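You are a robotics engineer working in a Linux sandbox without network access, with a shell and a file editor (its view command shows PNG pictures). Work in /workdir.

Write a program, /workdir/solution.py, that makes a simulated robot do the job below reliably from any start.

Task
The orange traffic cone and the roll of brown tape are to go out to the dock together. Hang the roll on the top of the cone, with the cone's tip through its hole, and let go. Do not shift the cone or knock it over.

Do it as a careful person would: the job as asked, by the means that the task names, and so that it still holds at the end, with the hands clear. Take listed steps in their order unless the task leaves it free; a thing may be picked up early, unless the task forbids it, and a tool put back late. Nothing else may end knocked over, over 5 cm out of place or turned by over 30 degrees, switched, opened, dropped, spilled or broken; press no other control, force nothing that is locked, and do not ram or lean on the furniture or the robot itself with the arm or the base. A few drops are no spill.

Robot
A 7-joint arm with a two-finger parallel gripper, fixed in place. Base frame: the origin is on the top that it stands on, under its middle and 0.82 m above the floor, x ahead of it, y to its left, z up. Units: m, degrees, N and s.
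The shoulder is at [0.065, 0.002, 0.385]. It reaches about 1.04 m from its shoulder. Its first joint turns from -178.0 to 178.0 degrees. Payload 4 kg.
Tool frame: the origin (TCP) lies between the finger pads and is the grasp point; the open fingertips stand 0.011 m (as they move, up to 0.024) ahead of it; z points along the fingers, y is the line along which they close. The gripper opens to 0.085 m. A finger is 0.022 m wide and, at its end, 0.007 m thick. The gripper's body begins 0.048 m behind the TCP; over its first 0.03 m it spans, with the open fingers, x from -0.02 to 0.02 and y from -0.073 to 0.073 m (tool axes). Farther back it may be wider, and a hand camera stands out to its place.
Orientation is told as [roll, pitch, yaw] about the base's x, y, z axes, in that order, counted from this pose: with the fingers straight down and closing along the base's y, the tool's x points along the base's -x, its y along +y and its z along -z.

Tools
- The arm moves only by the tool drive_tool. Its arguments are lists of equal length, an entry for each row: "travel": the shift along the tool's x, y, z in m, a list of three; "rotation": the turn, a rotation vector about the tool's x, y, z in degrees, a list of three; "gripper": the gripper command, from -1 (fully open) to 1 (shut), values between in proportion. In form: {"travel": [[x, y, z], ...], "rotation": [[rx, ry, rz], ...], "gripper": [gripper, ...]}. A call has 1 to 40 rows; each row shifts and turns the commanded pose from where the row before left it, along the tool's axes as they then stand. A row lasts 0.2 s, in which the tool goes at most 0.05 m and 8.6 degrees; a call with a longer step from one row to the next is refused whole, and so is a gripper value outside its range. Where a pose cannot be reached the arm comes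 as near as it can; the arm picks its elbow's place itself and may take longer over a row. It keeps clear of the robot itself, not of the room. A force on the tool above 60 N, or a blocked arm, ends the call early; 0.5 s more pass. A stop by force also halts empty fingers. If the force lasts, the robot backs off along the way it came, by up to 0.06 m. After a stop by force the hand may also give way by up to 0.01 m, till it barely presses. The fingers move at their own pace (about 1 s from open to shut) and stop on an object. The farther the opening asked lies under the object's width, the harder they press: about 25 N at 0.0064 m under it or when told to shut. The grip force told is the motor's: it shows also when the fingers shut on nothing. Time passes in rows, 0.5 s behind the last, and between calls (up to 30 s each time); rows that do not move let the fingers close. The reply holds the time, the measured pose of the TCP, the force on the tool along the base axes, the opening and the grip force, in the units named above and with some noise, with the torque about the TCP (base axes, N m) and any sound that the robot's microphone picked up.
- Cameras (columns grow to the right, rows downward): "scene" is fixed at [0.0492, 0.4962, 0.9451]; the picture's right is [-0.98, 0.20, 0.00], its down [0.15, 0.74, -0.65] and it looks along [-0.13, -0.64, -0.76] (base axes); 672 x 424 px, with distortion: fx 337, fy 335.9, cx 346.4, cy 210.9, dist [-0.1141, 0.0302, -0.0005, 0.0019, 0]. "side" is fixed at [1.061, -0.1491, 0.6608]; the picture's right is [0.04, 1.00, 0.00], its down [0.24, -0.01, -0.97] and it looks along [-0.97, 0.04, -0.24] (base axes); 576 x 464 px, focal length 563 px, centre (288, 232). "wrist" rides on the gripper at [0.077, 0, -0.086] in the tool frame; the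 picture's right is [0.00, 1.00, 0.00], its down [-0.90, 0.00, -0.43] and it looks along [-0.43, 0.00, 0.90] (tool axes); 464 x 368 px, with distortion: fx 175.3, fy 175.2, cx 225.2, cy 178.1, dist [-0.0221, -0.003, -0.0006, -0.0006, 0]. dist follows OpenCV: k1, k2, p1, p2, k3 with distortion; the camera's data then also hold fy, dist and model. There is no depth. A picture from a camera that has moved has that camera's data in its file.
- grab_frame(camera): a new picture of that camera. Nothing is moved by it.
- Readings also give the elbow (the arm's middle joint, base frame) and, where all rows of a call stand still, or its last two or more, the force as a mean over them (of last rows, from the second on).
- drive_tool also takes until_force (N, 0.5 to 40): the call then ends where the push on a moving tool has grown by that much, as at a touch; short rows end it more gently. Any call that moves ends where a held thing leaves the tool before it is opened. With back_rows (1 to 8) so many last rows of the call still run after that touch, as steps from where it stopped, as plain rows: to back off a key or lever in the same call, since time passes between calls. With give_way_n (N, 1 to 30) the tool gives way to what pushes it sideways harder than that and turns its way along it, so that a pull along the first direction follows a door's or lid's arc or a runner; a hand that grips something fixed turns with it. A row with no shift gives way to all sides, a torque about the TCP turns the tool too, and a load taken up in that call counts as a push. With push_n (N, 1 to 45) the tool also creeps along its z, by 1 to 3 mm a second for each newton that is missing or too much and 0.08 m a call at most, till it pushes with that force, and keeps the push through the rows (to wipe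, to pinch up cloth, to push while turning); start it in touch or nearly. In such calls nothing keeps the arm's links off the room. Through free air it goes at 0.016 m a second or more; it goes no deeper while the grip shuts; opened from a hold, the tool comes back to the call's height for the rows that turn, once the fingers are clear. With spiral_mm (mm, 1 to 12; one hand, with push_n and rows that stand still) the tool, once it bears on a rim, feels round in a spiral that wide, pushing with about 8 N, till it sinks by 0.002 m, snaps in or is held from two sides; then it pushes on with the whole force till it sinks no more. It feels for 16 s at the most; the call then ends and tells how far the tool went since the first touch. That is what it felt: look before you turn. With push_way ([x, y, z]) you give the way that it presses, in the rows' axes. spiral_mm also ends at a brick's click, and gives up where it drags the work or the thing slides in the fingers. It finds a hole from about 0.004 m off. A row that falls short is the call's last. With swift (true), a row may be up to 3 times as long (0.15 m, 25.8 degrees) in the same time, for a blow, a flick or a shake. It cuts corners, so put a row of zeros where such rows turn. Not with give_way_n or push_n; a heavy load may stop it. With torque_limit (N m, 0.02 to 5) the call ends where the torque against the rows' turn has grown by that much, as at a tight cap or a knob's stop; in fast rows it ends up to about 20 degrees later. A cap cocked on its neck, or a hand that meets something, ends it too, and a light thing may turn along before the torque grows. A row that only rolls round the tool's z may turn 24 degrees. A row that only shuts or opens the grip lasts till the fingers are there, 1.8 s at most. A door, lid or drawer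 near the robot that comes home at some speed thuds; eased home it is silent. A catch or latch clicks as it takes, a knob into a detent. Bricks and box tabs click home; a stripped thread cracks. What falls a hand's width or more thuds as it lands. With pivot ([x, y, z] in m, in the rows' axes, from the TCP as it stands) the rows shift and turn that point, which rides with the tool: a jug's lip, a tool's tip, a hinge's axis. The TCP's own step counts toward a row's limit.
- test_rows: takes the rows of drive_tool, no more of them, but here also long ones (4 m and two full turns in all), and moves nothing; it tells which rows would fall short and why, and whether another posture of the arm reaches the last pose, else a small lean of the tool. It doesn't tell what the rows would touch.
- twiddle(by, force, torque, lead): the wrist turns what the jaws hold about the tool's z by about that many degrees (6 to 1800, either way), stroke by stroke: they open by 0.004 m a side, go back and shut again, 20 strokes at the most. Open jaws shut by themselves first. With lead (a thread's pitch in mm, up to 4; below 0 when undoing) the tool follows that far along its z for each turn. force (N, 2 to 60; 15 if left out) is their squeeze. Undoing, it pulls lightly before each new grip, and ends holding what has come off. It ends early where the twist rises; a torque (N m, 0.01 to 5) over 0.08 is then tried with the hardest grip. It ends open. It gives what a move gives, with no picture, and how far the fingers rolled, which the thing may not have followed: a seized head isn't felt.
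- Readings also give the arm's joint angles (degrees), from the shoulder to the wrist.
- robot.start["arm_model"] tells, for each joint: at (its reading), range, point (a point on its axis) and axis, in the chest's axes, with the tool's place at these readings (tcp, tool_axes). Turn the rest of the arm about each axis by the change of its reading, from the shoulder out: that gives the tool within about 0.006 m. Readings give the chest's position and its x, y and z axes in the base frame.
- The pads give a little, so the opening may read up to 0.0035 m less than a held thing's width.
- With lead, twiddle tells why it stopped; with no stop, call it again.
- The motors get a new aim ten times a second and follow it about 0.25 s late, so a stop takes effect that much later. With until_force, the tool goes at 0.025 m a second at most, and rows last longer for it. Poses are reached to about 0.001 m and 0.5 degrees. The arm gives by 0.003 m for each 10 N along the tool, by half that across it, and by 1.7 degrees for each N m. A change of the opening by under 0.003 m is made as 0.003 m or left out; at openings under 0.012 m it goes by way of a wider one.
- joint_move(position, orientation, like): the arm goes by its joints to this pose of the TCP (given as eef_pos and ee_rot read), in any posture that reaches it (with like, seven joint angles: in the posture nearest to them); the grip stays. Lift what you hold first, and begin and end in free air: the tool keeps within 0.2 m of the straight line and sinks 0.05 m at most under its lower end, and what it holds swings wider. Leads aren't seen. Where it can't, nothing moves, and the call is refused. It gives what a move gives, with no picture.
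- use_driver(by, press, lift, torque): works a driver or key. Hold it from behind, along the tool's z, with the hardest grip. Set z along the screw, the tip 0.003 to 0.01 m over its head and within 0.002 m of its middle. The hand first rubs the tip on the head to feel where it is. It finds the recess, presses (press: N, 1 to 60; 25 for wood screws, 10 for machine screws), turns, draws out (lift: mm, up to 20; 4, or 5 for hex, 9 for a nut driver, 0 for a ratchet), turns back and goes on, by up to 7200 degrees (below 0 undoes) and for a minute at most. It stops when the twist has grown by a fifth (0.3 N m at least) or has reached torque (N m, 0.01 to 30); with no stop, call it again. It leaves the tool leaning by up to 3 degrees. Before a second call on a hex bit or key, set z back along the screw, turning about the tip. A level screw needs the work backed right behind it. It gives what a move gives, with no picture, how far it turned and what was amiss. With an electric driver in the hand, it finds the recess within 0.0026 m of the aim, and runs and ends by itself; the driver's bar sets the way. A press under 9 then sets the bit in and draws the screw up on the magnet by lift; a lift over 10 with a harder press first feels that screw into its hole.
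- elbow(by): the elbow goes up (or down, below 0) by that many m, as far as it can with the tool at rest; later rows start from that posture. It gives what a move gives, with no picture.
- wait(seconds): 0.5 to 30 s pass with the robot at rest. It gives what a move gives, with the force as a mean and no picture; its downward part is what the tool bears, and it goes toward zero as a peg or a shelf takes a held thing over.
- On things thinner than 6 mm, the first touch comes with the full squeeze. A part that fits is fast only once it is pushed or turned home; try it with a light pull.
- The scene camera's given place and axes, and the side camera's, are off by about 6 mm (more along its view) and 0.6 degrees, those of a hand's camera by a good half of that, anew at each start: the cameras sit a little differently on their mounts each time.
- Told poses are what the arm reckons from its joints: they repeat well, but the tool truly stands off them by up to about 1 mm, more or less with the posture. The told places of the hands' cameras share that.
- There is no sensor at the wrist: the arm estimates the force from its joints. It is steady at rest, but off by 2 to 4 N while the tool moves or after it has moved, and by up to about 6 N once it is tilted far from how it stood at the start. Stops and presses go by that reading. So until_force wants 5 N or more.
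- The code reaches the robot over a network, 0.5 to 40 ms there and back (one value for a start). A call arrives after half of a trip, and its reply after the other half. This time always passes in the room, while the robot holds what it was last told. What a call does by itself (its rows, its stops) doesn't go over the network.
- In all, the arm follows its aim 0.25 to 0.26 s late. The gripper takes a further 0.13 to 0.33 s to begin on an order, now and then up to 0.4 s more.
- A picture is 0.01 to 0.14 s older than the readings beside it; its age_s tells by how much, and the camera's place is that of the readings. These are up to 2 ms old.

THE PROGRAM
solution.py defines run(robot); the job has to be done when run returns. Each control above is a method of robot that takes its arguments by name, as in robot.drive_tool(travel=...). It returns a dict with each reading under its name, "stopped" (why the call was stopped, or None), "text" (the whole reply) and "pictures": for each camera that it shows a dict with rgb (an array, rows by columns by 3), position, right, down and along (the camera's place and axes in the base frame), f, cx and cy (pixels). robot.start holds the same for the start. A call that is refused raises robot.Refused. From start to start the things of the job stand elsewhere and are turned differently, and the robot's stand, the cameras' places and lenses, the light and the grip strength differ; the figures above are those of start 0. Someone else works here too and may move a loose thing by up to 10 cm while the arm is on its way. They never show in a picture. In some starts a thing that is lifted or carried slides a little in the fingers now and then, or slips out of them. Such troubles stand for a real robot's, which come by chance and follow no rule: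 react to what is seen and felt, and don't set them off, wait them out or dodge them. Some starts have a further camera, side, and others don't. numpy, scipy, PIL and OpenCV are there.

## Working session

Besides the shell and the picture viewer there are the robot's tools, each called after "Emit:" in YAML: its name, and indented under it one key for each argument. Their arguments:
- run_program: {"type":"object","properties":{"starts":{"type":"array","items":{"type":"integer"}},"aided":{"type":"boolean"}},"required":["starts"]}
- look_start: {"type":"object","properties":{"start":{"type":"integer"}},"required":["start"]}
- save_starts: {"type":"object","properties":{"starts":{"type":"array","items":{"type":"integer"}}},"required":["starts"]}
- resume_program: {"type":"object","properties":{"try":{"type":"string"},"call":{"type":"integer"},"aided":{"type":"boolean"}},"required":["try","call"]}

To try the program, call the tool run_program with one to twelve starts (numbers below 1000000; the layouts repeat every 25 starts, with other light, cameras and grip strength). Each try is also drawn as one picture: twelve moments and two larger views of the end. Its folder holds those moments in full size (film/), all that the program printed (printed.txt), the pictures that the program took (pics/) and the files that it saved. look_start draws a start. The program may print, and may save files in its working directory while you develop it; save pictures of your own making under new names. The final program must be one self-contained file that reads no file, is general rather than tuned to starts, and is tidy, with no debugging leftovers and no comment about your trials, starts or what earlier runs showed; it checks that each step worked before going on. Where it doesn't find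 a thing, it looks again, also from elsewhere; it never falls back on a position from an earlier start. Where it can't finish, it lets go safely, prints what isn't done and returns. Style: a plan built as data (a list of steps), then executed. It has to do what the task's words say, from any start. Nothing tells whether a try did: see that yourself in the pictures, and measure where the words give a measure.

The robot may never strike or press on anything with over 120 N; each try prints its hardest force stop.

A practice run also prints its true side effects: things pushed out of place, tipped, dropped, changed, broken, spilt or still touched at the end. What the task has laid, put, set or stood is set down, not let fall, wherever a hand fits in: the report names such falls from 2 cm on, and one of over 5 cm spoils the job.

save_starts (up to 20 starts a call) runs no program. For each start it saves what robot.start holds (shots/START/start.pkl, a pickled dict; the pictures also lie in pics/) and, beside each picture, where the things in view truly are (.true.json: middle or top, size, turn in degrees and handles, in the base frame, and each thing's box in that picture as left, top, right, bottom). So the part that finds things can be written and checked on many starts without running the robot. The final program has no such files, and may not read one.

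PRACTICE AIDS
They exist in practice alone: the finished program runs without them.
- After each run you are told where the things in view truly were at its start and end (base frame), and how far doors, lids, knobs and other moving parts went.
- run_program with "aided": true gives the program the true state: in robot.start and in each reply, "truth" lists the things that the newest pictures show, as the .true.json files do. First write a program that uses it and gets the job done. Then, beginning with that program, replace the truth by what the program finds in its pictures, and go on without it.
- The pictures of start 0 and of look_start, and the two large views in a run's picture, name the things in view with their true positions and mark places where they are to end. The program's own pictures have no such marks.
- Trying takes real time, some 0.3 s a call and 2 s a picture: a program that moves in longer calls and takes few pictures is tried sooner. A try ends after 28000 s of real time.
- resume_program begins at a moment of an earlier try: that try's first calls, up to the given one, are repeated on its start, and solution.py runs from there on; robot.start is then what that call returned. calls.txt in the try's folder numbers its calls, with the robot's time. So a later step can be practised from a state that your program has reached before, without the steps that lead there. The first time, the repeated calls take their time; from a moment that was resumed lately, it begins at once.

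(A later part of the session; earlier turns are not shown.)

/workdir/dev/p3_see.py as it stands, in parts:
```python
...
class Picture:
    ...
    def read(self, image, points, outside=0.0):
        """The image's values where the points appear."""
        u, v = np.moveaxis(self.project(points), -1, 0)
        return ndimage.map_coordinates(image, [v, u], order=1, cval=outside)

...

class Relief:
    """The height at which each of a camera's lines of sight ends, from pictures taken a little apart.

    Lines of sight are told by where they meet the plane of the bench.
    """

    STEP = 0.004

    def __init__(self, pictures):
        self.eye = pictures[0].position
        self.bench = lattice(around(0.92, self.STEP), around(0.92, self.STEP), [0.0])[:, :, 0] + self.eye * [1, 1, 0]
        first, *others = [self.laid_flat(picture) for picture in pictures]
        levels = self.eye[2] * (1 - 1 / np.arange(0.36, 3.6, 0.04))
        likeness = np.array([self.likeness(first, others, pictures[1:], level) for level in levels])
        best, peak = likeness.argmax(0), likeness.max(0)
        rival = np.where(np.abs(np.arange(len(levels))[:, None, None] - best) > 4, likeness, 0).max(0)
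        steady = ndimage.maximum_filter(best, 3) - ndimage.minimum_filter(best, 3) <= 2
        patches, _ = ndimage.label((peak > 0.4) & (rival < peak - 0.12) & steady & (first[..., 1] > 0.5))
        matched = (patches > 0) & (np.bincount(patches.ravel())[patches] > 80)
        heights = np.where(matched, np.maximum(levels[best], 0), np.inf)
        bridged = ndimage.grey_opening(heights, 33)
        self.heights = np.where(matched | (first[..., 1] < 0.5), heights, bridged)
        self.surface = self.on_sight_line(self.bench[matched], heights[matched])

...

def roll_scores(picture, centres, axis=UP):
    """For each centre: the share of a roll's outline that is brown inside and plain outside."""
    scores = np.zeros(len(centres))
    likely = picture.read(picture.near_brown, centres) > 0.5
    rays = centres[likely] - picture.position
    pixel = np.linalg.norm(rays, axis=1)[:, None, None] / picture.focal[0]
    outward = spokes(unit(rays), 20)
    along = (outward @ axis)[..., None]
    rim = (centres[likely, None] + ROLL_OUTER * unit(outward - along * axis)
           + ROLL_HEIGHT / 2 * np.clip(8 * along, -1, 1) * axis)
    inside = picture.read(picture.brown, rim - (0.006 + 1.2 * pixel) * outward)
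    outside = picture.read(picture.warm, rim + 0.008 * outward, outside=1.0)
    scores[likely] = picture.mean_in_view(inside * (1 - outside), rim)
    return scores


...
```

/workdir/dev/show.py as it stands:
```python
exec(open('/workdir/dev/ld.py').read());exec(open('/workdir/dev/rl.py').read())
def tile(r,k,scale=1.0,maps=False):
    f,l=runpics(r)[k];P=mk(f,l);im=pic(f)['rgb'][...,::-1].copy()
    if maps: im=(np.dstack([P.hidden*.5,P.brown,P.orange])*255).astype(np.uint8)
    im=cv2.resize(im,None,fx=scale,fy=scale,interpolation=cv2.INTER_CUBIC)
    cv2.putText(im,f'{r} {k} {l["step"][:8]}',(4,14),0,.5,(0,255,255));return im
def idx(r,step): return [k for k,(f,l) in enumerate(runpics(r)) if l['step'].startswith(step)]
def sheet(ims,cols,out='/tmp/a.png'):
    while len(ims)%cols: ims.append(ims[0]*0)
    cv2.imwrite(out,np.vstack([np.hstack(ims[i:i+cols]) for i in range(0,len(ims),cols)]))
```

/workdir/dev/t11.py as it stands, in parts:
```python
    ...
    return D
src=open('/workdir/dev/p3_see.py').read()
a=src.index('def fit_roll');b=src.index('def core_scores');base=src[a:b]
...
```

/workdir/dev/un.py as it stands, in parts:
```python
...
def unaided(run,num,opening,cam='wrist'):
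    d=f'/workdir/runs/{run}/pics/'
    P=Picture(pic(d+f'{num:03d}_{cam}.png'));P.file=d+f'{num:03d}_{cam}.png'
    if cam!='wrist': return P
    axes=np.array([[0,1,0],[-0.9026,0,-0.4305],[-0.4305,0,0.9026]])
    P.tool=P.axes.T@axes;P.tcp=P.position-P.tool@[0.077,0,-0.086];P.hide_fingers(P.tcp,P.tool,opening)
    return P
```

View /tmp/s115.png

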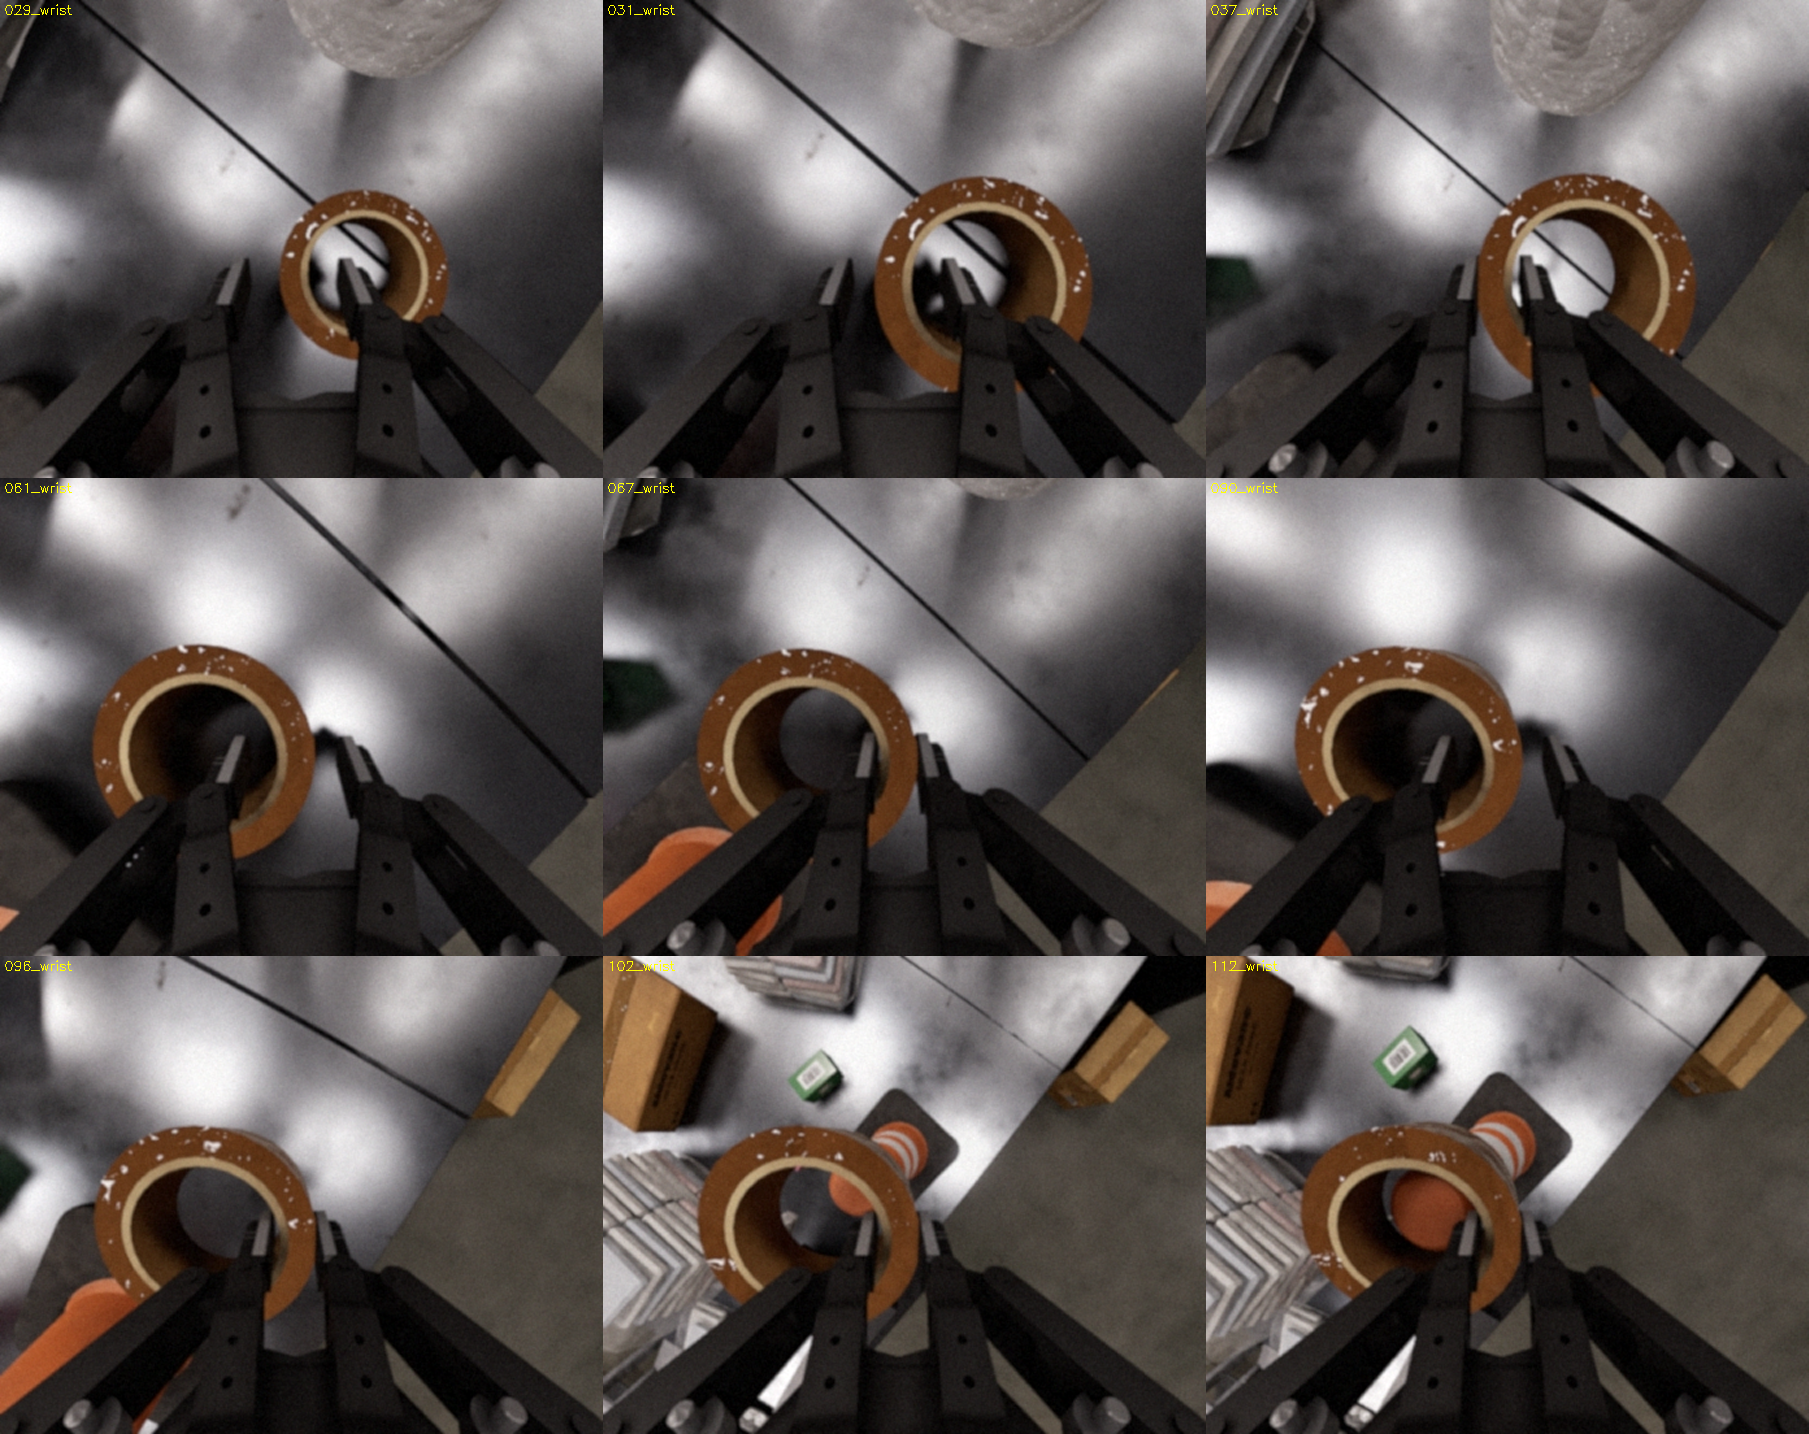

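```bash
cd /workdir/dev; cat hook_bite.py hook_slant.py; cd ../runs; for d in 0*; do n=$(grep -c "slipped" $d/printed.txt 2>/dev/null); s=$(grep -c "slid in" $d/printed.txt 2>/dev/null); b=$(grep -h "^BITE" $d/solution.py | head -1 | cut -c1-14); echo "$d slips=$n slid=$s $b"; done | awk '{printf "%s %s %s %s | ", $1,$2,$3,$6; if (NR%4==0) print ""}'
```

```text
# ---- grip comparison (practice only)
def _run(robot):
    global BITE
    job = Job(robot); job.note = lambda *a, **k: None
    job.find_cone(); lost = True; n = 0; fails = 0
    while n < 12 and fails < 6:
        BITE = _BITES[n % len(_BITES)]
        try:
            if lost: job.find_roll()
            lost = True
            job.reach_over_roll(); job.straddle_wall(); job.grip_wall()
        except (Setback, robot.Refused) as e:
            print('   setback', e); fails += 1; continue
        n += 1
        def inhand():
            robot.grab_frame(camera='wrist'); tcp, tool = job.hand.pose
            return tool.T @ (np.array(robot.T['tape roll']['centre']) - tcp), np.array(robot.T['tape roll']['centre']), robot.T['tape roll']['tilt']
        a = inhand(); tcp, tool = job.hand.pose
        job.hand.glide(tcp + 0.007 * UP, step=0.012); job.hand.glide(tcp + 0.1 * UP, step=0.012)
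        z = job.hand.pose[0][2] - tcp[2]
        if job.hand.opening > 0.009: job.hand.reading = robot.wait(seconds=1.0)
        b = inhand(); held = job.hand.opening > 0.009
        print('CYCLE bite %.0f' % (1e3 * BITE), 'held' if held else 'LOST at %.0f' % (1e3 * z), 'slide', (1e3 * tool @ (b[0] - a[0])).round() if held else (1e3 * (b[1] - a[1])).round(), 'tilt', b[2], 'toolx', tool[:2, 0].round(1), 'grip', job.hand.reading['gripper_force'])
        if held:
            job.hand.glide(tcp + 0.02 * UP); job.hand.glide(tcp, step=0.005, until_force=7); job.hand.set_opening(APPROACH_OPENING); job.hand.glide(tcp + HOVER * UP); lost = False
        else: job.last_seen = [job.hand.pose[0]]
        job.room.load = None

# ---- grip comparison (practice only)
def _run(robot):
    global SLANTS
    job = Job(robot); job.note = lambda *a, **k: None
    job.find_cone(); job.measure_cone(); lost = True; n = 0; fails = 0
    while n < 9 and fails < 6:
        SLANTS = (_SL[(n + len(str(robot.start["eef_pos"]))) % len(_SL)],)
        try:
            if lost: job.find_roll()
            lost = True
            job.reach_over_roll(); job.straddle_wall(); job.grip_wall()
        except (Setback, robot.Refused) as e:
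            print('   setback', e); fails += 1; continue
        n += 1
        def inhand():
            robot.grab_frame(camera='wrist'); tcp, tool = job.hand.pose
            return tool.T @ (np.array(robot.T['tape roll']['centre']) - tcp), np.array(robot.T['tape roll']['centre']), robot.T['tape roll']['tilt']
        a = inhand(); tcp, tool = job.hand.pose
        job.hand.glide(tcp + 0.007 * UP, step=0.012); job.hand.glide(tcp + 0.1 * UP, step=0.012)
        z = job.hand.pose[0][2] - tcp[2]
        if job.hand.opening > 0.009: job.hand.reading = robot.wait(seconds=4.0)
        b = inhand(); held = job.hand.opening > 0.009
        print('CYCLE slant %d' % SLANTS[0], 'held' if held else 'LOST at %.0f' % (1e3 * z), 'slide', (1e3 * tool @ (b[0] - a[0])).round() if held else (1e3 * (b[1] - a[1])).round(), 'tilt', b[2], 'toolx', tool[:2, 0].round(1), 'grip', job.hand.reading['gripper_force'])
        if held:
            job.hand.glide(tcp + 0.02 * UP); job.hand.glide(tcp, step=0.005, until_force=7); job.hand.set_opening(APPROACH_OPENING); job.hand.glide(tcp + HOVER * UP); lost = False
        else: job.last_seen = [job.hand.pose[0]]
        job.room.load = None
003_start1 slips=0 slid=0  | 004_start1 slips=0 slid=0 0.016 | 005_start1 slips=0 slid=0 0.016 | 006_start0 slips=0 slid=0 0.016 | 
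006_start1 slips=0 slid=0 0.016 | 006_start15 slips=0 slid=0 0.016 | 007_start11 slips=0 slid=0 0.016 | 007_start12 slips=0 slid=0 0.016 | 
007_start13 slips=0 slid=0 0.016 | 007_start25 slips=0 slid=0 0.016 | 007_start4 slips=0 slid=0 0.016 | 007_start6 slips=3 slid=0 0.016 | 
008_start6 slips=0 slid=0 0.016 | 009_start6 slips=0 slid=0 0.016 | 010_start6 slips=0 slid=0 0.016 | 011_start6 slips=0 slid=0 0.016 | 
012_start6 slips=0 slid=0 0.016 | 013_start0 slips=0 slid=0 0.016 | 013_start11 slips=1 slid=0 0.016 | 013_start12 slips=0 slid=0 0.016 | 
013_start13 slips=0 slid=0 0.016 | 013_start2 slips=0 slid=0 0.016 | 013_start5 slips=0 slid=0 0.016 | 014_start10 slips=0 slid=0 0.016 | 
014_start12 slips=0 slid=0 0.016 | 014_start14 slips=0 slid=0 0.016 | 014_start16 slips=0 slid=0 0.016 | 014_start17 slips=0 slid=0 0.016 | 
014_start18 slips=0 slid=0 0.016 | 014_start3 slips=0 slid=0 0.016 | 014_start7 slips=0 slid=0 0.016 | 014_start8 slips=0 slid=0 0.016 | 
014_start9 slips=0 slid=0 0.016 | 015_start19 slips=1 slid=0 0.016 | 015_start20 slips=0 slid=0 0.016 | 015_start21 slips=0 slid=0 0.016 | 
015_start22 slips=0 slid=0 0.016 | 015_start23 slips=1 slid=0 0.016 | 015_start24 slips=0 slid=0 0.016 | 015_start26 slips=0 slid=0 0.016 | 
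015_start27 slips=0 slid=0 0.016 | 015_start28 slips=0 slid=0 0.016 | 015_start29 slips=0 slid=0 0.016 | 015_start31 slips=0 slid=0 0.016 | 
015_start36 slips=1 slid=0 0.016 | 016_start19 slips=1 slid=0 0.016 | 016_start30 slips=1 slid=0 0.016 | 016_start32 slips=0 slid=0 0.016 | 
016_start33 slips=0 slid=0 0.016 | 016_start34 slips=0 slid=0 0.016 | 016_start35 slips=1 slid=0 0.016 | 016_start36 slips=2 slid=0 0.016 | 
016_start37 slips=0 slid=0 0.016 | 016_start38 slips=0 slid=0 0.016 | 016_start39 slips=0 slid=0 0.016 | 016_start40 slips=0 slid=0 0.016 | 
016_start41 slips=1 slid=0 0.016 | 017_start0 slips=0 slid=0 0.016 | 017_start10 slips=1 slid=0 0.016 | 017_start16 slips=1 slid=0 0.016 | 
017_start17 slips=6 slid=0 0.016 | 017_start18 slips=1 slid=0 0.016 | 017_start21 slips=1 slid=0 0.016 | 017_start22 slips=1 slid=0 0.016 | 
017_start24 slips=0 slid=0 0.016 | 017_start3 slips=1 slid=0 0.016 | 017_start33 slips=1 slid=0 0.016 | 017_start7 slips=2 slid=0 0.016 | 
017_start9 slips=1 slid=0 0.016 | 018_start17 slips=0 slid=0 0.016 | 018_start19 slips=0 slid=0 0.016 | 018_start30 slips=0 slid=0 0.016 | 
018_start35 slips=0 slid=0 0.016 | 018_start41 slips=0 slid=0 0.016 | 018_start7 slips=0 slid=0 0.016 | 019_start42 slips=0 slid=0 0.019 | 
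019_start43 slips=0 slid=0 0.019 | 019_start44 slips=2 slid=0 0.019 | 019_start45 slips=0 slid=0 0.019 | 019_start46 slips=0 slid=0 0.019 | 
019_start47 slips=2 slid=0 0.019 | 019_start48 slips=0 slid=0 0.019 | 019_start49 slips=0 slid=0 0.019 | 019_start50 slips=0 slid=0 0.019 | 
019_start51 slips=0 slid=0 0.019 | 020_start48 slips=0 slid=0 0.019 | 021_start29 slips=3 slid=0 0.019 | 021_start40 slips=0 slid=0 0.019 | 
021_start48 slips=4 slid=0 0.019 | 021_start62 slips=3 slid=0 0.019 | 022_start29 slips=0 slid=0 0.019 | 022_start35 slips=0 slid=0 0.019 | 
022_start38 slips=0 slid=0 0.019 | 022_start41 slips=0 slid=0 0.019 | 022_start44 slips=0 slid=0 0.019 | 022_start46 slips=0 slid=0 0.019 | 
022_start47 slips=0 slid=0 0.019 | 022_start53 slips=0 slid=0 0.019 | 023_start38 slips=6 slid=0 0.019 | 023_start46 slips=2 slid=0 0.019 | 
023_start53 slips=0 slid=0 0.019 | 023_start75 slips=0 slid=0 0.019 | 024_start48 slips=2 slid=0 0.019 | 024_start50 slips=0 slid=0 0.019 | 
024_start52 slips=1 slid=0 0.019 | 024_start54 slips=0 slid=0 0.019 | 024_start55 slips=0 slid=0 0.019 | 024_start56 slips=2 slid=0 0.019 | 
024_start57 slips=0 slid=0 0.019 | 024_start58 slips=0 slid=0 0.019 | 024_start59 slips=1 slid=0 0.019 | 024_start60 slips=0 slid=0 0.019 | 
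024_start61 slips=0 slid=0 0.019 | 024_start62 slips=0 slid=0 0.019 | 025_start100 slips=0 slid=0 0.019 | 025_start101 slips=2 slid=0 0.019 | 
025_start102 slips=0 slid=0 0.019 | 025_start103 slips=3 slid=0 0.019 | 025_start104 slips=3 slid=0 0.019 | 025_start105 slips=0 slid=0 0.019 | 
025_start106 slips=0 slid=0 0.019 | 025_start107 slips=1 slid=0 0.019 | 025_start108 slips=0 slid=0 0.019 | 025_start109 slips=1 slid=1 0.019 | 
025_start110 slips=0 slid=0 0.019 | 025_start111 slips=0 slid=0 0.019 | 026_start100 slips=0 slid=1 0.019 | 027_start100 slips=0 slid=0 0.019 | 
028_start100 slips=0 slid=0 0.019 | 029_start100 slips=0 slid=0 0.019 | 030_start100 slips=0 slid=0 0.019 | 031_start100 slips=0 slid=0 0.019 | 
032_start100 slips=1 slid=0 0.019 | 033_start112 slips=1 slid=0 0.019 | 033_start113 slips=0 slid=0 0.019 | 033_start114 slips=2 slid=0 0.019 | 
033_start115 slips=2 slid=0 0.019 | 033_start116 slips=0 slid=0 0.019 | 033_start117 slips=0 slid=0 0.019 | 033_start118 slips=1 slid=0 0.019 | 
033_start119 slips=1 slid=0 0.019 | 033_start120 slips=3 slid=0 0.019 | 033_start121 slips=0 slid=0 0.019 | 033_start122 slips=0 slid=0 0.019 | 
033_start123 slips=0 slid=0 0.019 | 
```

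```bash
cd /workdir/runs; for d in 018_start* 022_start*; do echo "== $d"; grep CYCLE $d/printed.txt | cut -c1-95; done | head -190
```

```text
== 018_start17
CYCLE bite 16 held slide [-0. -0.  0.] tilt 0 toolx [0.8 0.4] grip 34.6
CYCLE bite 32 held slide [ 0. -0.  0.] tilt 0 toolx [0.7 0.6] grip 34.5
CYCLE bite 16 LOST at 101 slide [ -2. 121.   2.] tilt 2 toolx [0.8 0.4] grip 17.8
CYCLE bite 32 LOST at 70 slide [  6. -12.  -1.] tilt 0 toolx [ 0.9 -0. ] grip 19.1
CYCLE bite 16 held slide [ 0. -0.  0.] tilt 0 toolx [ 0.8 -0.3] grip 35.1
CYCLE bite 32 held slide [ 5. -1. -5.] tilt 9 toolx [ 0.8 -0.3] grip 35.0
CYCLE bite 16 LOST at 65 slide [ -2. -10.   0.] tilt 0 toolx [ 0.8 -0.3] grip 27.8
CYCLE bite 32 held slide [0. 0. 0.] tilt 0 toolx [ 0.6 -0.6] grip 34.8
CYCLE bite 16 held slide [-0. -1.  0.] tilt 0 toolx [ 0.6 -0.6] grip 34.0
CYCLE bite 32 held slide [ 0. -0. -4.] tilt 2 toolx [ 0.6 -0.7] grip 34.8
CYCLE bite 16 held slide [-0. -0.  1.] tilt 0 toolx [ 0.6 -0.6] grip 34.7
CYCLE bite 32 held slide [-0.  0.  1.] tilt 0 toolx [ 0.6 -0.6] grip 34.9
== 018_start19
CYCLE bite 16 LOST at 88 slide [ 28. -65.   0.] tilt 0 toolx [0.8 0.2] grip 24.1
CYCLE bite 32 held slide [-0. -1. -3.] tilt 1 toolx [-0.1 -0.9] grip 41.7
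CYCLE bite 16 held slide [-0.  1. -0.] tilt 0 toolx [-0.  -0.9] grip 42.0
CYCLE bite 32 held slide [ 0. -1. -6.] tilt 0 toolx [ 0.2 -0.8] grip 41.9
CYCLE bite 16 held slide [ 1. -2. -1.] tilt 5 toolx [ 0.2 -0.9] grip 42.1
CYCLE bite 32 held slide [-1. -0. -1.] tilt 1 toolx [ 0.2 -0.9] grip 41.8
CYCLE bite 16 held slide [1. 0. 1.] tilt 0 toolx [ 0.2 -0.8] grip 42.3
CYCLE bite 32 held slide [ 0.  0. -0.] tilt 2 toolx [ 0.4 -0.8] grip 42.0
CYCLE bite 16 held slide [ 1. -0. -0.] tilt 0 toolx [ 0.6 -0.6] grip 41.6
CYCLE bite 32 held slide [0. 1. 0.] tilt 1 toolx [ 0.6 -0.7] grip 41.7
CYCLE bite 16 LOST at 59 slide [  -3. -164. -811.] tilt 171 toolx [ 0.6 -0.6] grip 32.4
== 018_start30
CYCLE bite 16 LOST at 67 slide [-8.  0.  2.] tilt 2 toolx [ 0.6 -0.6] grip 25.9
CYCLE bite 32 LOST at 101 slide [ 5. 31.  3.] tilt 2 toolx [ 0.4 -0.8] grip 17.1
CYCLE bite 16 LOST at 85 slide [ 2. 47.  0.] tilt 0 toolx [0.8 0.4] grip 28.3
CYCLE bite 32 held slide [ 1.  0. -1.] tilt 4 toolx [ 0.9 -0. ] grip 37.0
CYCLE bite 16 held slide [-1. -1. -0.] tilt 0 toolx [ 0.9 -0. ] grip 36.3
CYCLE bite 32 held slide [ 5. -0. -6.] tilt 12 toolx [ 0.9 -0.1] grip 37.0
CYCLE bite 16 held slide [ 2.  0. -1.] tilt 3 toolx [ 0.9 -0.1] grip 37.0
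CYCLE bite 32 held slide [11.  0. -8.] tilt 16 toolx [ 0.9 -0.1] grip 36.3
CYCLE bite 16 LOST at 77 slide [-1. 50.  0.] tilt 0 toolx [0.9 0.2] grip 28.9
CYCLE bite 32 held slide [ 3. -2. -4.] tilt 4 toolx [ 0.7 -0.5] grip 36.9
CYCLE bite 16 held slide [-1.  0. -0.] tilt 0 toolx [ 0.7 -0.5] grip 37.1
CYCLE bite 32 held slide [0. 0. 0.] tilt 0 toolx [ 0.7 -0.5] grip 37.0
== 018_start35
CYCLE bite 16 held slide [-0. -0.  0.] tilt 0 toolx [0.5 0.7] grip 43.7
CYCLE bite 32 LOST at 73 slide [ 14. -15.   0.] tilt 0 toolx [0.5 0.7] grip 22.8
CYCLE bite 16 held slide [-1.  0.  0.] tilt 0 toolx [0.8 0.4] grip 43.8
CYCLE bite 32 held slide [ 1. -0. -0.] tilt 1 toolx [0.8 0.4] grip 44.3
CYCLE bite 16 held slide [-1.  0. -0.] tilt 0 toolx [0.8 0.4] grip 43.6
CYCLE bite 32 held slide [ 1. -1.  0.] tilt 1 toolx [0.8 0.4] grip 43.5
CYCLE bite 16 held slide [-1.  0.  0.] tilt 0 toolx [0.8 0.4] grip 44.0
CYCLE bite 32 held slide [ 1. -1. -0.] tilt 1 toolx [0.8 0.4] grip 43.8
CYCLE bite 16 held slide [-0.  0.  0.] tilt 0 toolx [0.8 0.4] grip 44.1
CYCLE bite 32 held slide [ 0.  0. -0.] tilt 0 toolx [0.8 0.4] grip 43.7
CYCLE bite 16 held slide [-0. -1. -0.] tilt 0 toolx [0.8 0.4] grip 43.3
CYCLE bite 32 held slide [ 1. -1. -2.] tilt 1 toolx [0.8 0.4] grip 43.6
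== 018_start41
CYCLE bite 16 LOST at 101 slide [-102.   66.    3.] tilt 2 toolx [0.1 0.9] grip 17.3
CYCLE bite 32 held slide [-0. -0.  0.] tilt 1 toolx [ 0.6 -0.6] grip 36.2
CYCLE bite 16 LOST at 100 slide [16.  1.  0.] tilt 0 toolx [ 0.6 -0.6] grip 20.3
CYCLE bite 32 held slide [-0.  1.  0.] tilt 0 toolx [ 0.6 -0.6] grip 36.3
CYCLE bite 16 held slide [ 0. -0.  1.] tilt 0 toolx [ 0.7 -0.5] grip 35.5
CYCLE bite 32 LOST at 53 slide [ 3. -2. -1.] tilt 0 toolx [ 0.7 -0.5] grip 27.1
CYCLE bite 16 held slide [-1.  0.  1.] tilt 0 toolx [-0.2  0.9] grip 35.6
CYCLE bite 32 held slide [ 0.  0. -0.] tilt 1 toolx [0.1 0.9] grip 35.7
CYCLE bite 16 LOST at 75 slide [ 21. -19.   3.] tilt 3 toolx [0.  0.9] grip 26.7
CYCLE bite 32 held slide [ 1.  0. -0.] tilt 1 toolx [0.1 0.9] grip 35.8
CYCLE bite 16 held slide [ 1. -0.  0.] tilt 0 toolx [0.1 0.9] grip 35.7
CYCLE bite 32 held slide [ 1. -0. -0.] tilt 1 toolx [0.  0.9] grip 36.0
== 018_start7
CYCLE bite 16 held slide [-1.  1.  0.] tilt 0 toolx [0.7 0.6] grip 36.4
CYCLE bite 32 held slide [-0.  0.  0.] tilt 1 toolx [0.7 0.6] grip 36.0
CYCLE bite 16 held slide [-1. -1.  1.] tilt 0 toolx [0.6 0.6] grip 36.8
CYCLE bite 32 held slide [1. 1. 0.] tilt 0 toolx [0.7 0.6] grip 37.0
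CYCLE bite 16 held slide [ 0.  1. -0.] tilt 0 toolx [0.7 0.6] grip 37.3
CYCLE bite 32 held slide [1. 1. 1.] tilt 3 toolx [0.7 0.6] grip 37.2
CYCLE bite 16 held slide [-0.  1.  0.] tilt 0 toolx [0.5 0.7] grip 37.2
CYCLE bite 32 held slide [-0.  0. -0.] tilt 0 toolx [0.6 0.6] grip 37.0
CYCLE bite 16 held slide [ 0.  1. -0.] tilt 0 toolx [0.6 0.6] grip 36.3
CYCLE bite 32 held slide [ 6.  4. -9.] tilt 12 toolx [0.7 0.6] grip 36.8
CYCLE bite 16 held slide [ 0. -1.  1.] tilt 1 toolx [0.8 0.4] grip 36.0
CYCLE bite 32 LOST at 101 slide [ 27. -52.   0.] tilt 0 toolx [0.6 0.6] grip 26.6
== 022_start29
CYCLE slant 12 held slide [-1. -0.  0.] tilt 0 toolx [-0.7 -0.7] grip 33.1
CYCLE slant 30 held slide [0. 1. 0.] tilt 0 toolx [-0.8 -0.4] grip 33.2
CYCLE slant 42 held slide [ 0.  1. -1.] tilt 0 toolx [-0.7 -0.3] grip 33.0
CYCLE slant 12 held slide [ 0.  0. -0.] tilt 0 toolx [-0.7 -0.7] grip 33.0
CYCLE slant 30 held slide [  2.  -2. -10.] tilt 9 toolx [-0.8 -0.4] grip 33.2
CYCLE slant 42 held slide [-0. -0.  1.] tilt 0 toolx [-0.7 -0.3] grip 31.9
CYCLE slant 12 held slide [ -4.   2. -11.] tilt 10 toolx [1.  0.2] grip 33.0
CYCLE slant 30 held slide [  4.   1. -10.] tilt 10 toolx [-0.8  0.3] grip 33.1
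CYCLE slant 42 held slide [-0. -0.  0.] tilt 0 toolx [ 0.7 -0.2] grip 32.5
== 022_start35
CYCLE slant 30 held slide [ -1. -10. -22.] tilt 22 toolx [ 0.8 -0.3] grip 43.5
CYCLE slant 42 LOST at 82 slide [-27. -36.   3.] tilt 3 toolx [0.7 0.2] grip 24.0
CYCLE slant 12 held slide [ 1. -0. -0.] tilt 0 toolx [0.7 0.7] grip 43.5
CYCLE slant 30 LOST at 72 slide [-17. -48.   3.] tilt 3 toolx [0.8 0.2] grip 34.8
CYCLE slant 42 held slide [-0.  0. -0.] tilt 0 toolx [ 0.7 -0. ] grip 43.8
CYCLE slant 12 LOST at 85 slide [-20.   7.   1.] tilt 1 toolx [0.7 0.6] grip 19.3
CYCLE slant 30 LOST at 55 slide [13.  5.  0.] tilt 0 toolx [0.8 0.4] grip 34.1
CYCLE slant 42 held slide [ 1. -0.  1.] tilt 0 toolx [0.7 0.3] grip 43.7
CYCLE slant 12 held slide [ 0. -0.  0.] tilt 0 toolx [0.7 0.6] grip 44.2
== 022_start38
CYCLE slant 12 held slide [-0.  1.  0.] tilt 0 toolx [-0.4  0.9] grip 22.8
CYCLE slant 30 held slide [-1.  0.  0.] tilt 0 toolx [-0.2  0.8] grip 22.8
CYCLE slant 42 held slide [-0.  0.  0.] tilt 0 toolx [0.  0.7] grip 22.7
CYCLE slant 12 LOST at 93 slide [  7. -10.   0.] tilt 0 toolx [-0.2  1. ] grip 18.1
CYCLE slant 30 held slide [-1.  1.  0.] tilt 4 toolx [-0.8  0.3] grip 22.8
CYCLE slant 42 held slide [0. 0. 1.] tilt 0 toolx [-0.7  0.2] grip 23.2
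CYCLE slant 12 held slide [-1. -0. -0.] tilt 0 toolx [-0.4  0.9] grip 23.4
CYCLE slant 30 held slide [-0.  0. -1.] tilt 1 toolx [0.3 0.8] grip 23.0
CYCLE slant 42 held slide [-1.  2. -2.] tilt 3 toolx [-0.2  0.7] grip 22.9
== 022_start41
CYCLE slant 42 held slide [ 0.  0. -0.] tilt 0 toolx [-0.1  0.7] grip 35.7
CYCLE slant 12 held slide [ 0. -0.  0.] tilt 0 toolx [-0.9  0.3] grip 35.6
CYCLE slant 30 held slide [-0. -0.  0.] tilt 0 toolx [-0.4  0.8] grip 35.7
CYCLE slant 42 held slide [ 1. -0.  0.] tilt 0 toolx [-0.2  0.7] grip 35.8
CYCLE slant 12 held slide [ 1. -0. -0.] tilt 0 toolx [-0.9  0.3] grip 35.8
CYCLE slant 30 LOST at 60 slide [-5.  2.  0.] tilt 0 toolx [-0.4  0.8] grip 25.9
CYCLE slant 42 held slide [ 1.  1. -0.] tilt 0 toolx [0.1 0.7] grip 35.9
CYCLE slant 12 held slide [-12.   8. -25.] tilt 27 toolx [-0.2  1. ] grip 35.8
CYCLE slant 30 held slide [ 1.  0. -0.] tilt 1 toolx [0.1 0.9] grip 36.2
== 022_start44
CYCLE slant 12 held slide [-1. -1.  0.] tilt 4 toolx [ 0.2 -1. ] grip 36.9
CYCLE slant 30 held slide [ 0. -0.  1.] tilt 0 toolx [ 0.4 -0.8] grip 36.5
CYCLE slant 42 held slide [  5.   8. -21.] tilt 21 toolx [ 0.5 -0.6] grip 36.9
CYCLE slant 12 held slide [-0.  1. -0.] tilt 0 toolx [1.  0.2] grip 36.9
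CYCLE slant 30 LOST at 101 slide [   7. -203. -120.] tilt 159 toolx [ 0.9 -0. ] grip 17.6
== 022_start46
CYCLE slant 12 held slide [ -6.   5. -14.] tilt 14 toolx [ 0.4 -0.9] grip 20.4
CYCLE slant 30 LOST at 101 slide [20. 16.  0.] tilt 0 toolx [ 0.4 -0.8] grip 17.3
CYCLE slant 42 held slide [ 1. -0. -0.] tilt 0 toolx [ 0.6 -0.4] grip 20.8
CYCLE slant 12 held slide [1. 0. 0.] tilt 2 toolx [ 0.6 -0.7] grip 20.8
CYCLE slant 30 held slide [ 1. -1.  0.] tilt 0 toolx [ 0.6 -0.7] grip 20.7
CYCLE slant 42 LOST at 102 slide [-23.  23.   0.] tilt 0 toolx [ 0.7 -0.2] grip 16.6
CYCLE slant 12 held slide [ 0.  1. -0.] tilt 2 toolx [0.1 1. ] grip 20.6
CYCLE slant 30 held slide [-0.  1. -0.] tilt 0 toolx [0.8 0.4] grip 21.0
CYCLE slant 42 LOST at 61 slide [-8. -5.  0.] tilt 0 toolx [ 0.7 -0. ] grip 16.3
== 022_start47
CYCLE slant 30 held slide [1. 0. 0.] tilt 0 toolx [ 0.6 -0.6] grip 33.6
CYCLE slant 42 held slide [-1. -0. -0.] tilt 0 toolx [ 0.7 -0.2] grip 33.8
CYCLE slant 12 LOST at 70 slide [-4. 17.  0.] tilt 0 toolx [0.3 0.9] grip 27.4
CYCLE slant 30 LOST at 100 slide [-19. -11.   0.] tilt 0 toolx [ 0.8 -0.3] grip 21.0
CYCLE slant 42 held slide [ 1.  0. -0.] tilt 0 toolx [ 0.6 -0.4] grip 33.6
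CYCLE slant 12 held slide [ 0. -0.  0.] tilt 0 toolx [ 0.8 -0.5] grip 33.7
CYCLE slant 30 held slide [-1. -1.  1.] tilt 0 toolx [ 0.7 -0.5] grip 33.7
CYCLE slant 42 held slide [-1.  0.  0.] tilt 0 toolx [ 0.6 -0.4] grip 34.2
CYCLE slant 12 held slide [ 1. -0.  0.] tilt 0 toolx [ 0.8 -0.5] grip 33.8
== 022_start53
CYCLE slant 12 held slide [-0. -1.  0.] tilt 0 toolx [ 0.8 -0.5] grip 21.4
CYCLE slant 30 held slide [-0.  0.  0.] tilt 0 toolx [ 0.8 -0.3] grip 22.5
CYCLE slant 42 held slide [-0. -1. -1.] tilt 0 toolx [ 0.7 -0. ] grip 21.6
CYCLE slant 12 held slide [-0. -1. -0.] tilt 0 toolx [ 0.9 -0.3] grip 21.8
CYCLE slant 30 held slide [-1.  0.  0.] tilt 0 toolx [ 0.9 -0.1] grip 21.5
CYCLE slant 42 held slide [ 0. -0.  1.] tilt 0 toolx [ 0.7 -0. ] grip 21.7
CYCLE slant 12 held slide [-1.  1.  0.] tilt 0 toolx [ 0.9 -0.3] grip 21.8
CYCLE slant 30 held slide [ 1. -1.  1.] tilt 0 toolx [ 0.9 -0.1] grip 21.5
CYCLE slant 42 held slide [-0. -1. -0.] tilt 0 toolx [ 0.7 -0. ] grip 22.0
```

```bash
cd /workdir/dev; cat un.py; cat t25.py; cat hook_resume.py; cat build_resume.sh; cat build.sh; sed -n 1,80p hook.py
```

```text
exec(open('/workdir/dev/held.py').read())
def unaided(run,num,opening,cam='wrist'):
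    d=f'/workdir/runs/{run}/pics/'
    P=Picture(pic(d+f'{num:03d}_{cam}.png'));P.file=d+f'{num:03d}_{cam}.png'
    if cam!='wrist': return P
    axes=np.array([[0,1,0],[-0.9026,0,-0.4305],[-0.4305,0,0.9026]])
    P.tool=P.axes.T@axes;P.tcp=P.position-P.tool@[0.077,0,-0.086];P.hide_fingers(P.tcp,P.tool,opening)
    return P
exec(open('/workdir/dev/un.py').read())
s,_=load(0)
class Rb: start=s
Job.note=lambda *a,**k:None
class Stop(Exception): pass
job=Job(Rb);room=job.room;room.cone=np.array([0.131,-0.396,0])
def stop(*a): raise Stop
job.hand.set_opening=stop
for tr in triplets(sys.argv[1])[:int(sys.argv[2])]: room.take_in(Relief([mk(*x) for x in tr]))
for y in (0.16,0.18,0.21,0.24,0.255,0.28,0.31):
    row=[]
    for x in (-0.06,-0.02,0.036,0.08,0.13):
        job.roll=np.array([x,y,0.024]);job.roll_axis=UP
        drag=job.way_out()[1]>GRIPPABLE_UNDER_PLATE
        try: job.drag_roll() if drag else job.reach_over_roll()
        except Stop: row.append('%s %2d/%2d'%('drag' if drag else 'g%3d'%job.grasp[2],1e3*job.planner.last[0],job.planner.last[1]))
        except Setback: row.append('%s  ----'%('drag' if drag else 'grip'))
    print(y,' | '.join(row),flush=True)

# ---- resumed tries (practice only)
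_run2 = run
def run(robot):
    print(sorted(robot.start), sorted(robot.start.get('pictures', {})))
    for cam in ('scene', 'wrist', 'side'):
        if cam not in robot.start.setdefault('pictures', {}):
            try: robot.start['pictures'][cam] = robot.grab_frame(camera=cam)['pictures'][cam]
            except robot.Refused: pass
    _run2(robot)
cd /workdir/dev; sh build.sh; sed -i 's/^_VERBOSE = False/_VERBOSE = True/' ../solution.py; cat hook_resume.py >> ../solution.py
cd /workdir/dev; cat p1_head.py p2_arm.py p3_see.py p4_job.py hook.py > ../solution.py; python3 -c "import ast;ast.parse(open('../solution.py').read())"


# ---- development hooks
import json as _json
np.set_printoptions(precision=4, suppress=True, linewidth=200)
class _Spy:
    def __init__(s, robot):
        s._r = robot; s.start = robot.start; s.Refused = robot.Refused; s.T = {}; s.log = []; s.last = robot.start; s.n = 0
        s.take(robot.start)
    def take(s, r):
        for t in r.get('truth') or []: s.T[t['name']] = t
    def __getattr__(s, name):
        f = getattr(s._r, name)
        def call(**k):
            try: r = f(**k); s.n += 1
            except s.Refused:
                print('   REFUSED', name, s.last['eef_pos'], s.last['joint angles'], '->', {a: np.round(b, 3).tolist() for a, b in k.items()}); raise
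            if name == 'joint_move':
                d = np.abs(np.array(k['like']) - r['joint angles']).max(); dt = r['time_s'] - s.last['time_s']
                if d > 6 and abs(r['joint angles'][1]) > 12: print('   OFF', s.n, np.round(k['like']), r['joint angles'], 'from', s.last['joint angles'])
            if name == 'grab_frame':
                s.take(r); s.log.append(dict(taken=r.get('taken'), cam=k['camera'], truth=r.get('truth'), reading={a: s.last[a] for a in ('eef_pos', 'ee_rot', 'grip_width', 'joint angles')}, step=_Spy.step))
                _json.dump(s.log, open('piclog.json', 'w'), default=str)
            else:
                s.last = r
                known = ('time_s', 'eef_pos', 'ee_rot', 'ft_force', 'mean force', 'moment', 'grip_width', 'gripper_force', 'joint angles', 'elbow', 'joints allow', 'chest ', 'stops so far')
                extra = [l for l in r['text'].split('\n') if l.strip() and not l.startswith(known)]
                job = _Spy.job
                if job and 'traffic cone' in s.T and _Spy.step not in ('thread the tip through the hole', 'let go', 'draw the hand back', 'check the result'):
                    keep = job.room.cone, job.room.cone_margin; job.room.cone, job.room.cone_margin = np.array(s.T['traffic cone']['centre']), 0
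                    cen, rad, _, _ = job.arm.balls(np.radians(r['joint angles'])); g = (job.room.gap_to_cone(cen) - rad)[0, :-6].min(); job.room.cone, job.room.cone_margin = keep
                    if g < 0.03: extra.append('TRUE CONE GAP %.3f' % g)
                if extra: print('   !', s.n, name, r.get('time_s'), r.get('eef_pos'), r.get('grip_width'), ' / '.join(extra)[:200])
            return r
        return call
def _note(self, tag, *a, peek=False):
    s = self.robot
    if peek and s.T: s.grab_frame(camera='wrist')
    out = [np.round(x, 4) if not isinstance(x, (str, type(None))) else x for x in a] if tag != 'roll' else []
    tr = ''
    if tag == 'roll':
        out = ['share %.2f/%d' % locate_roll.last, 'w', self.hand.opening] + (['NONE'] if a[0] is None else [a[0][0], 'tilt %.0f' % angle_between(a[0][1], UP)])
    if 'tape roll' in s.T and 'traffic cone' in s.T:
        r, c = np.array(s.T['tape roll']['centre']), np.array(s.T['traffic cone']['centre'])
        if tag == 'roll': tr = 'ERR %s true tilt %s' % ((1e3 * (a[0][0] - r)).round(1) if a[0] else r, s.T['tape roll']['tilt'])
        elif tag == 'cone': tr = 'ERR %s' % (1e3 * (a[-3][:2] - c[:2])).round(1)
        elif tag == 'survey': tr = 'true %s %s' % (r, s.T['tape roll']['tilt'])
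        elif peek: tr = 'roll-cone %s z %s tilt %s cone %s %s' % ((1e3 * (r - c)[:2]).round(), r[2], s.T['tape roll']['tilt'], c[:2], s.T['traffic cone']['tilt'])
    if _VERBOSE or tag in ('grasp', 'place', 'survey') or (tag == 'roll' and locate_roll.last[0] < 0.7): print('  ', s.n, tag, *out, tr)
    print('  ', s.n, '%.0fs' % s.last['time_s'], tag, *out, tr, file=_LOG, flush=True)
_VERBOSE = False
_LOG = open('notes.txt', 'w')
Job.note = _note
def _wrap(name, f):
    def g(job):
        _Spy.step = name; _Spy.job = job; return f(job)
    return g
for _i, _s in enumerate(PLAN): PLAN[_i] = _s._replace(action=_wrap(_s[0], _s[1]))
_Spy.step = ''; _Spy.job = None
_run = run
def run(robot): _run(_Spy(robot))
fit_cone.last = 0, 0
```

```bash
cd /workdir/dev; cat held.py | head -60; cat > t26.py <<'EOF'
exec(open('/workdir/dev/un.py').read())
import inspect
src=open('/workdir/dev/p3_see.py').read()
cls=src[src.index('class Relief'):src.index('def roll_scores')].replace("        bridged =","        self.dbg=(matched,levels[best],peak)\n        bridged =")
exec(cls)
ims=[]
for run,nums,op in [('033_start119',(12,14,16),.085),('033_start119',(44,46,48),.085),('033_start119',(55,57,59),.085),('033_start115',(15,17,19),.085),('033_start115',(46,49,51),.085),('033_start115',(75,77,80),.085)]:
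    P=[unaided(run,n,op) for n in nums];R=Relief(P);m,l,p=R.dbg
    g=P[0].read(P[0].grey,R.bench);im=np.dstack([g]*3)
    im[m&(l<-0.1)]=im[m&(l<-0.1)]*.5+[127,0,0];im[m&(abs(l)<0.04)]=im[m&(abs(l)<0.04)]*.5+[0,127,0];im[m&(l>0.04)]=im[m&(l>.04)]*.5+[0,0,127]
    ims.append(np.ascontiguousarray(im.transpose(1,0,2)[::-1]).clip(0,255).astype(np.uint8))
cv2.imwrite('/tmp/floor.png',np.vstack([np.hstack(ims[:3]),np.hstack(ims[3:])]))
EOF
python3 t26.py
```

```text
exec(open('/workdir/dev/show.py').read())
import os,time
def dataset(steps=('lift','sight','thread'),runs=None):
    D=[]
    for r in runs or sorted(os.listdir('/workdir/runs')):
        if not os.path.exists(f'/workdir/runs/{r}/piclog.json') or r[:3] in('008','009','010','011','012'): continue
        for k,(f,l) in enumerate(runpics(r)):
            if not l['step'].startswith(steps): continue
            t={x['name']:x for x in l['truth'] or []}
            if 'tape roll' not in t: continue
            D.append((r,k,f,l,t))
    return D
```

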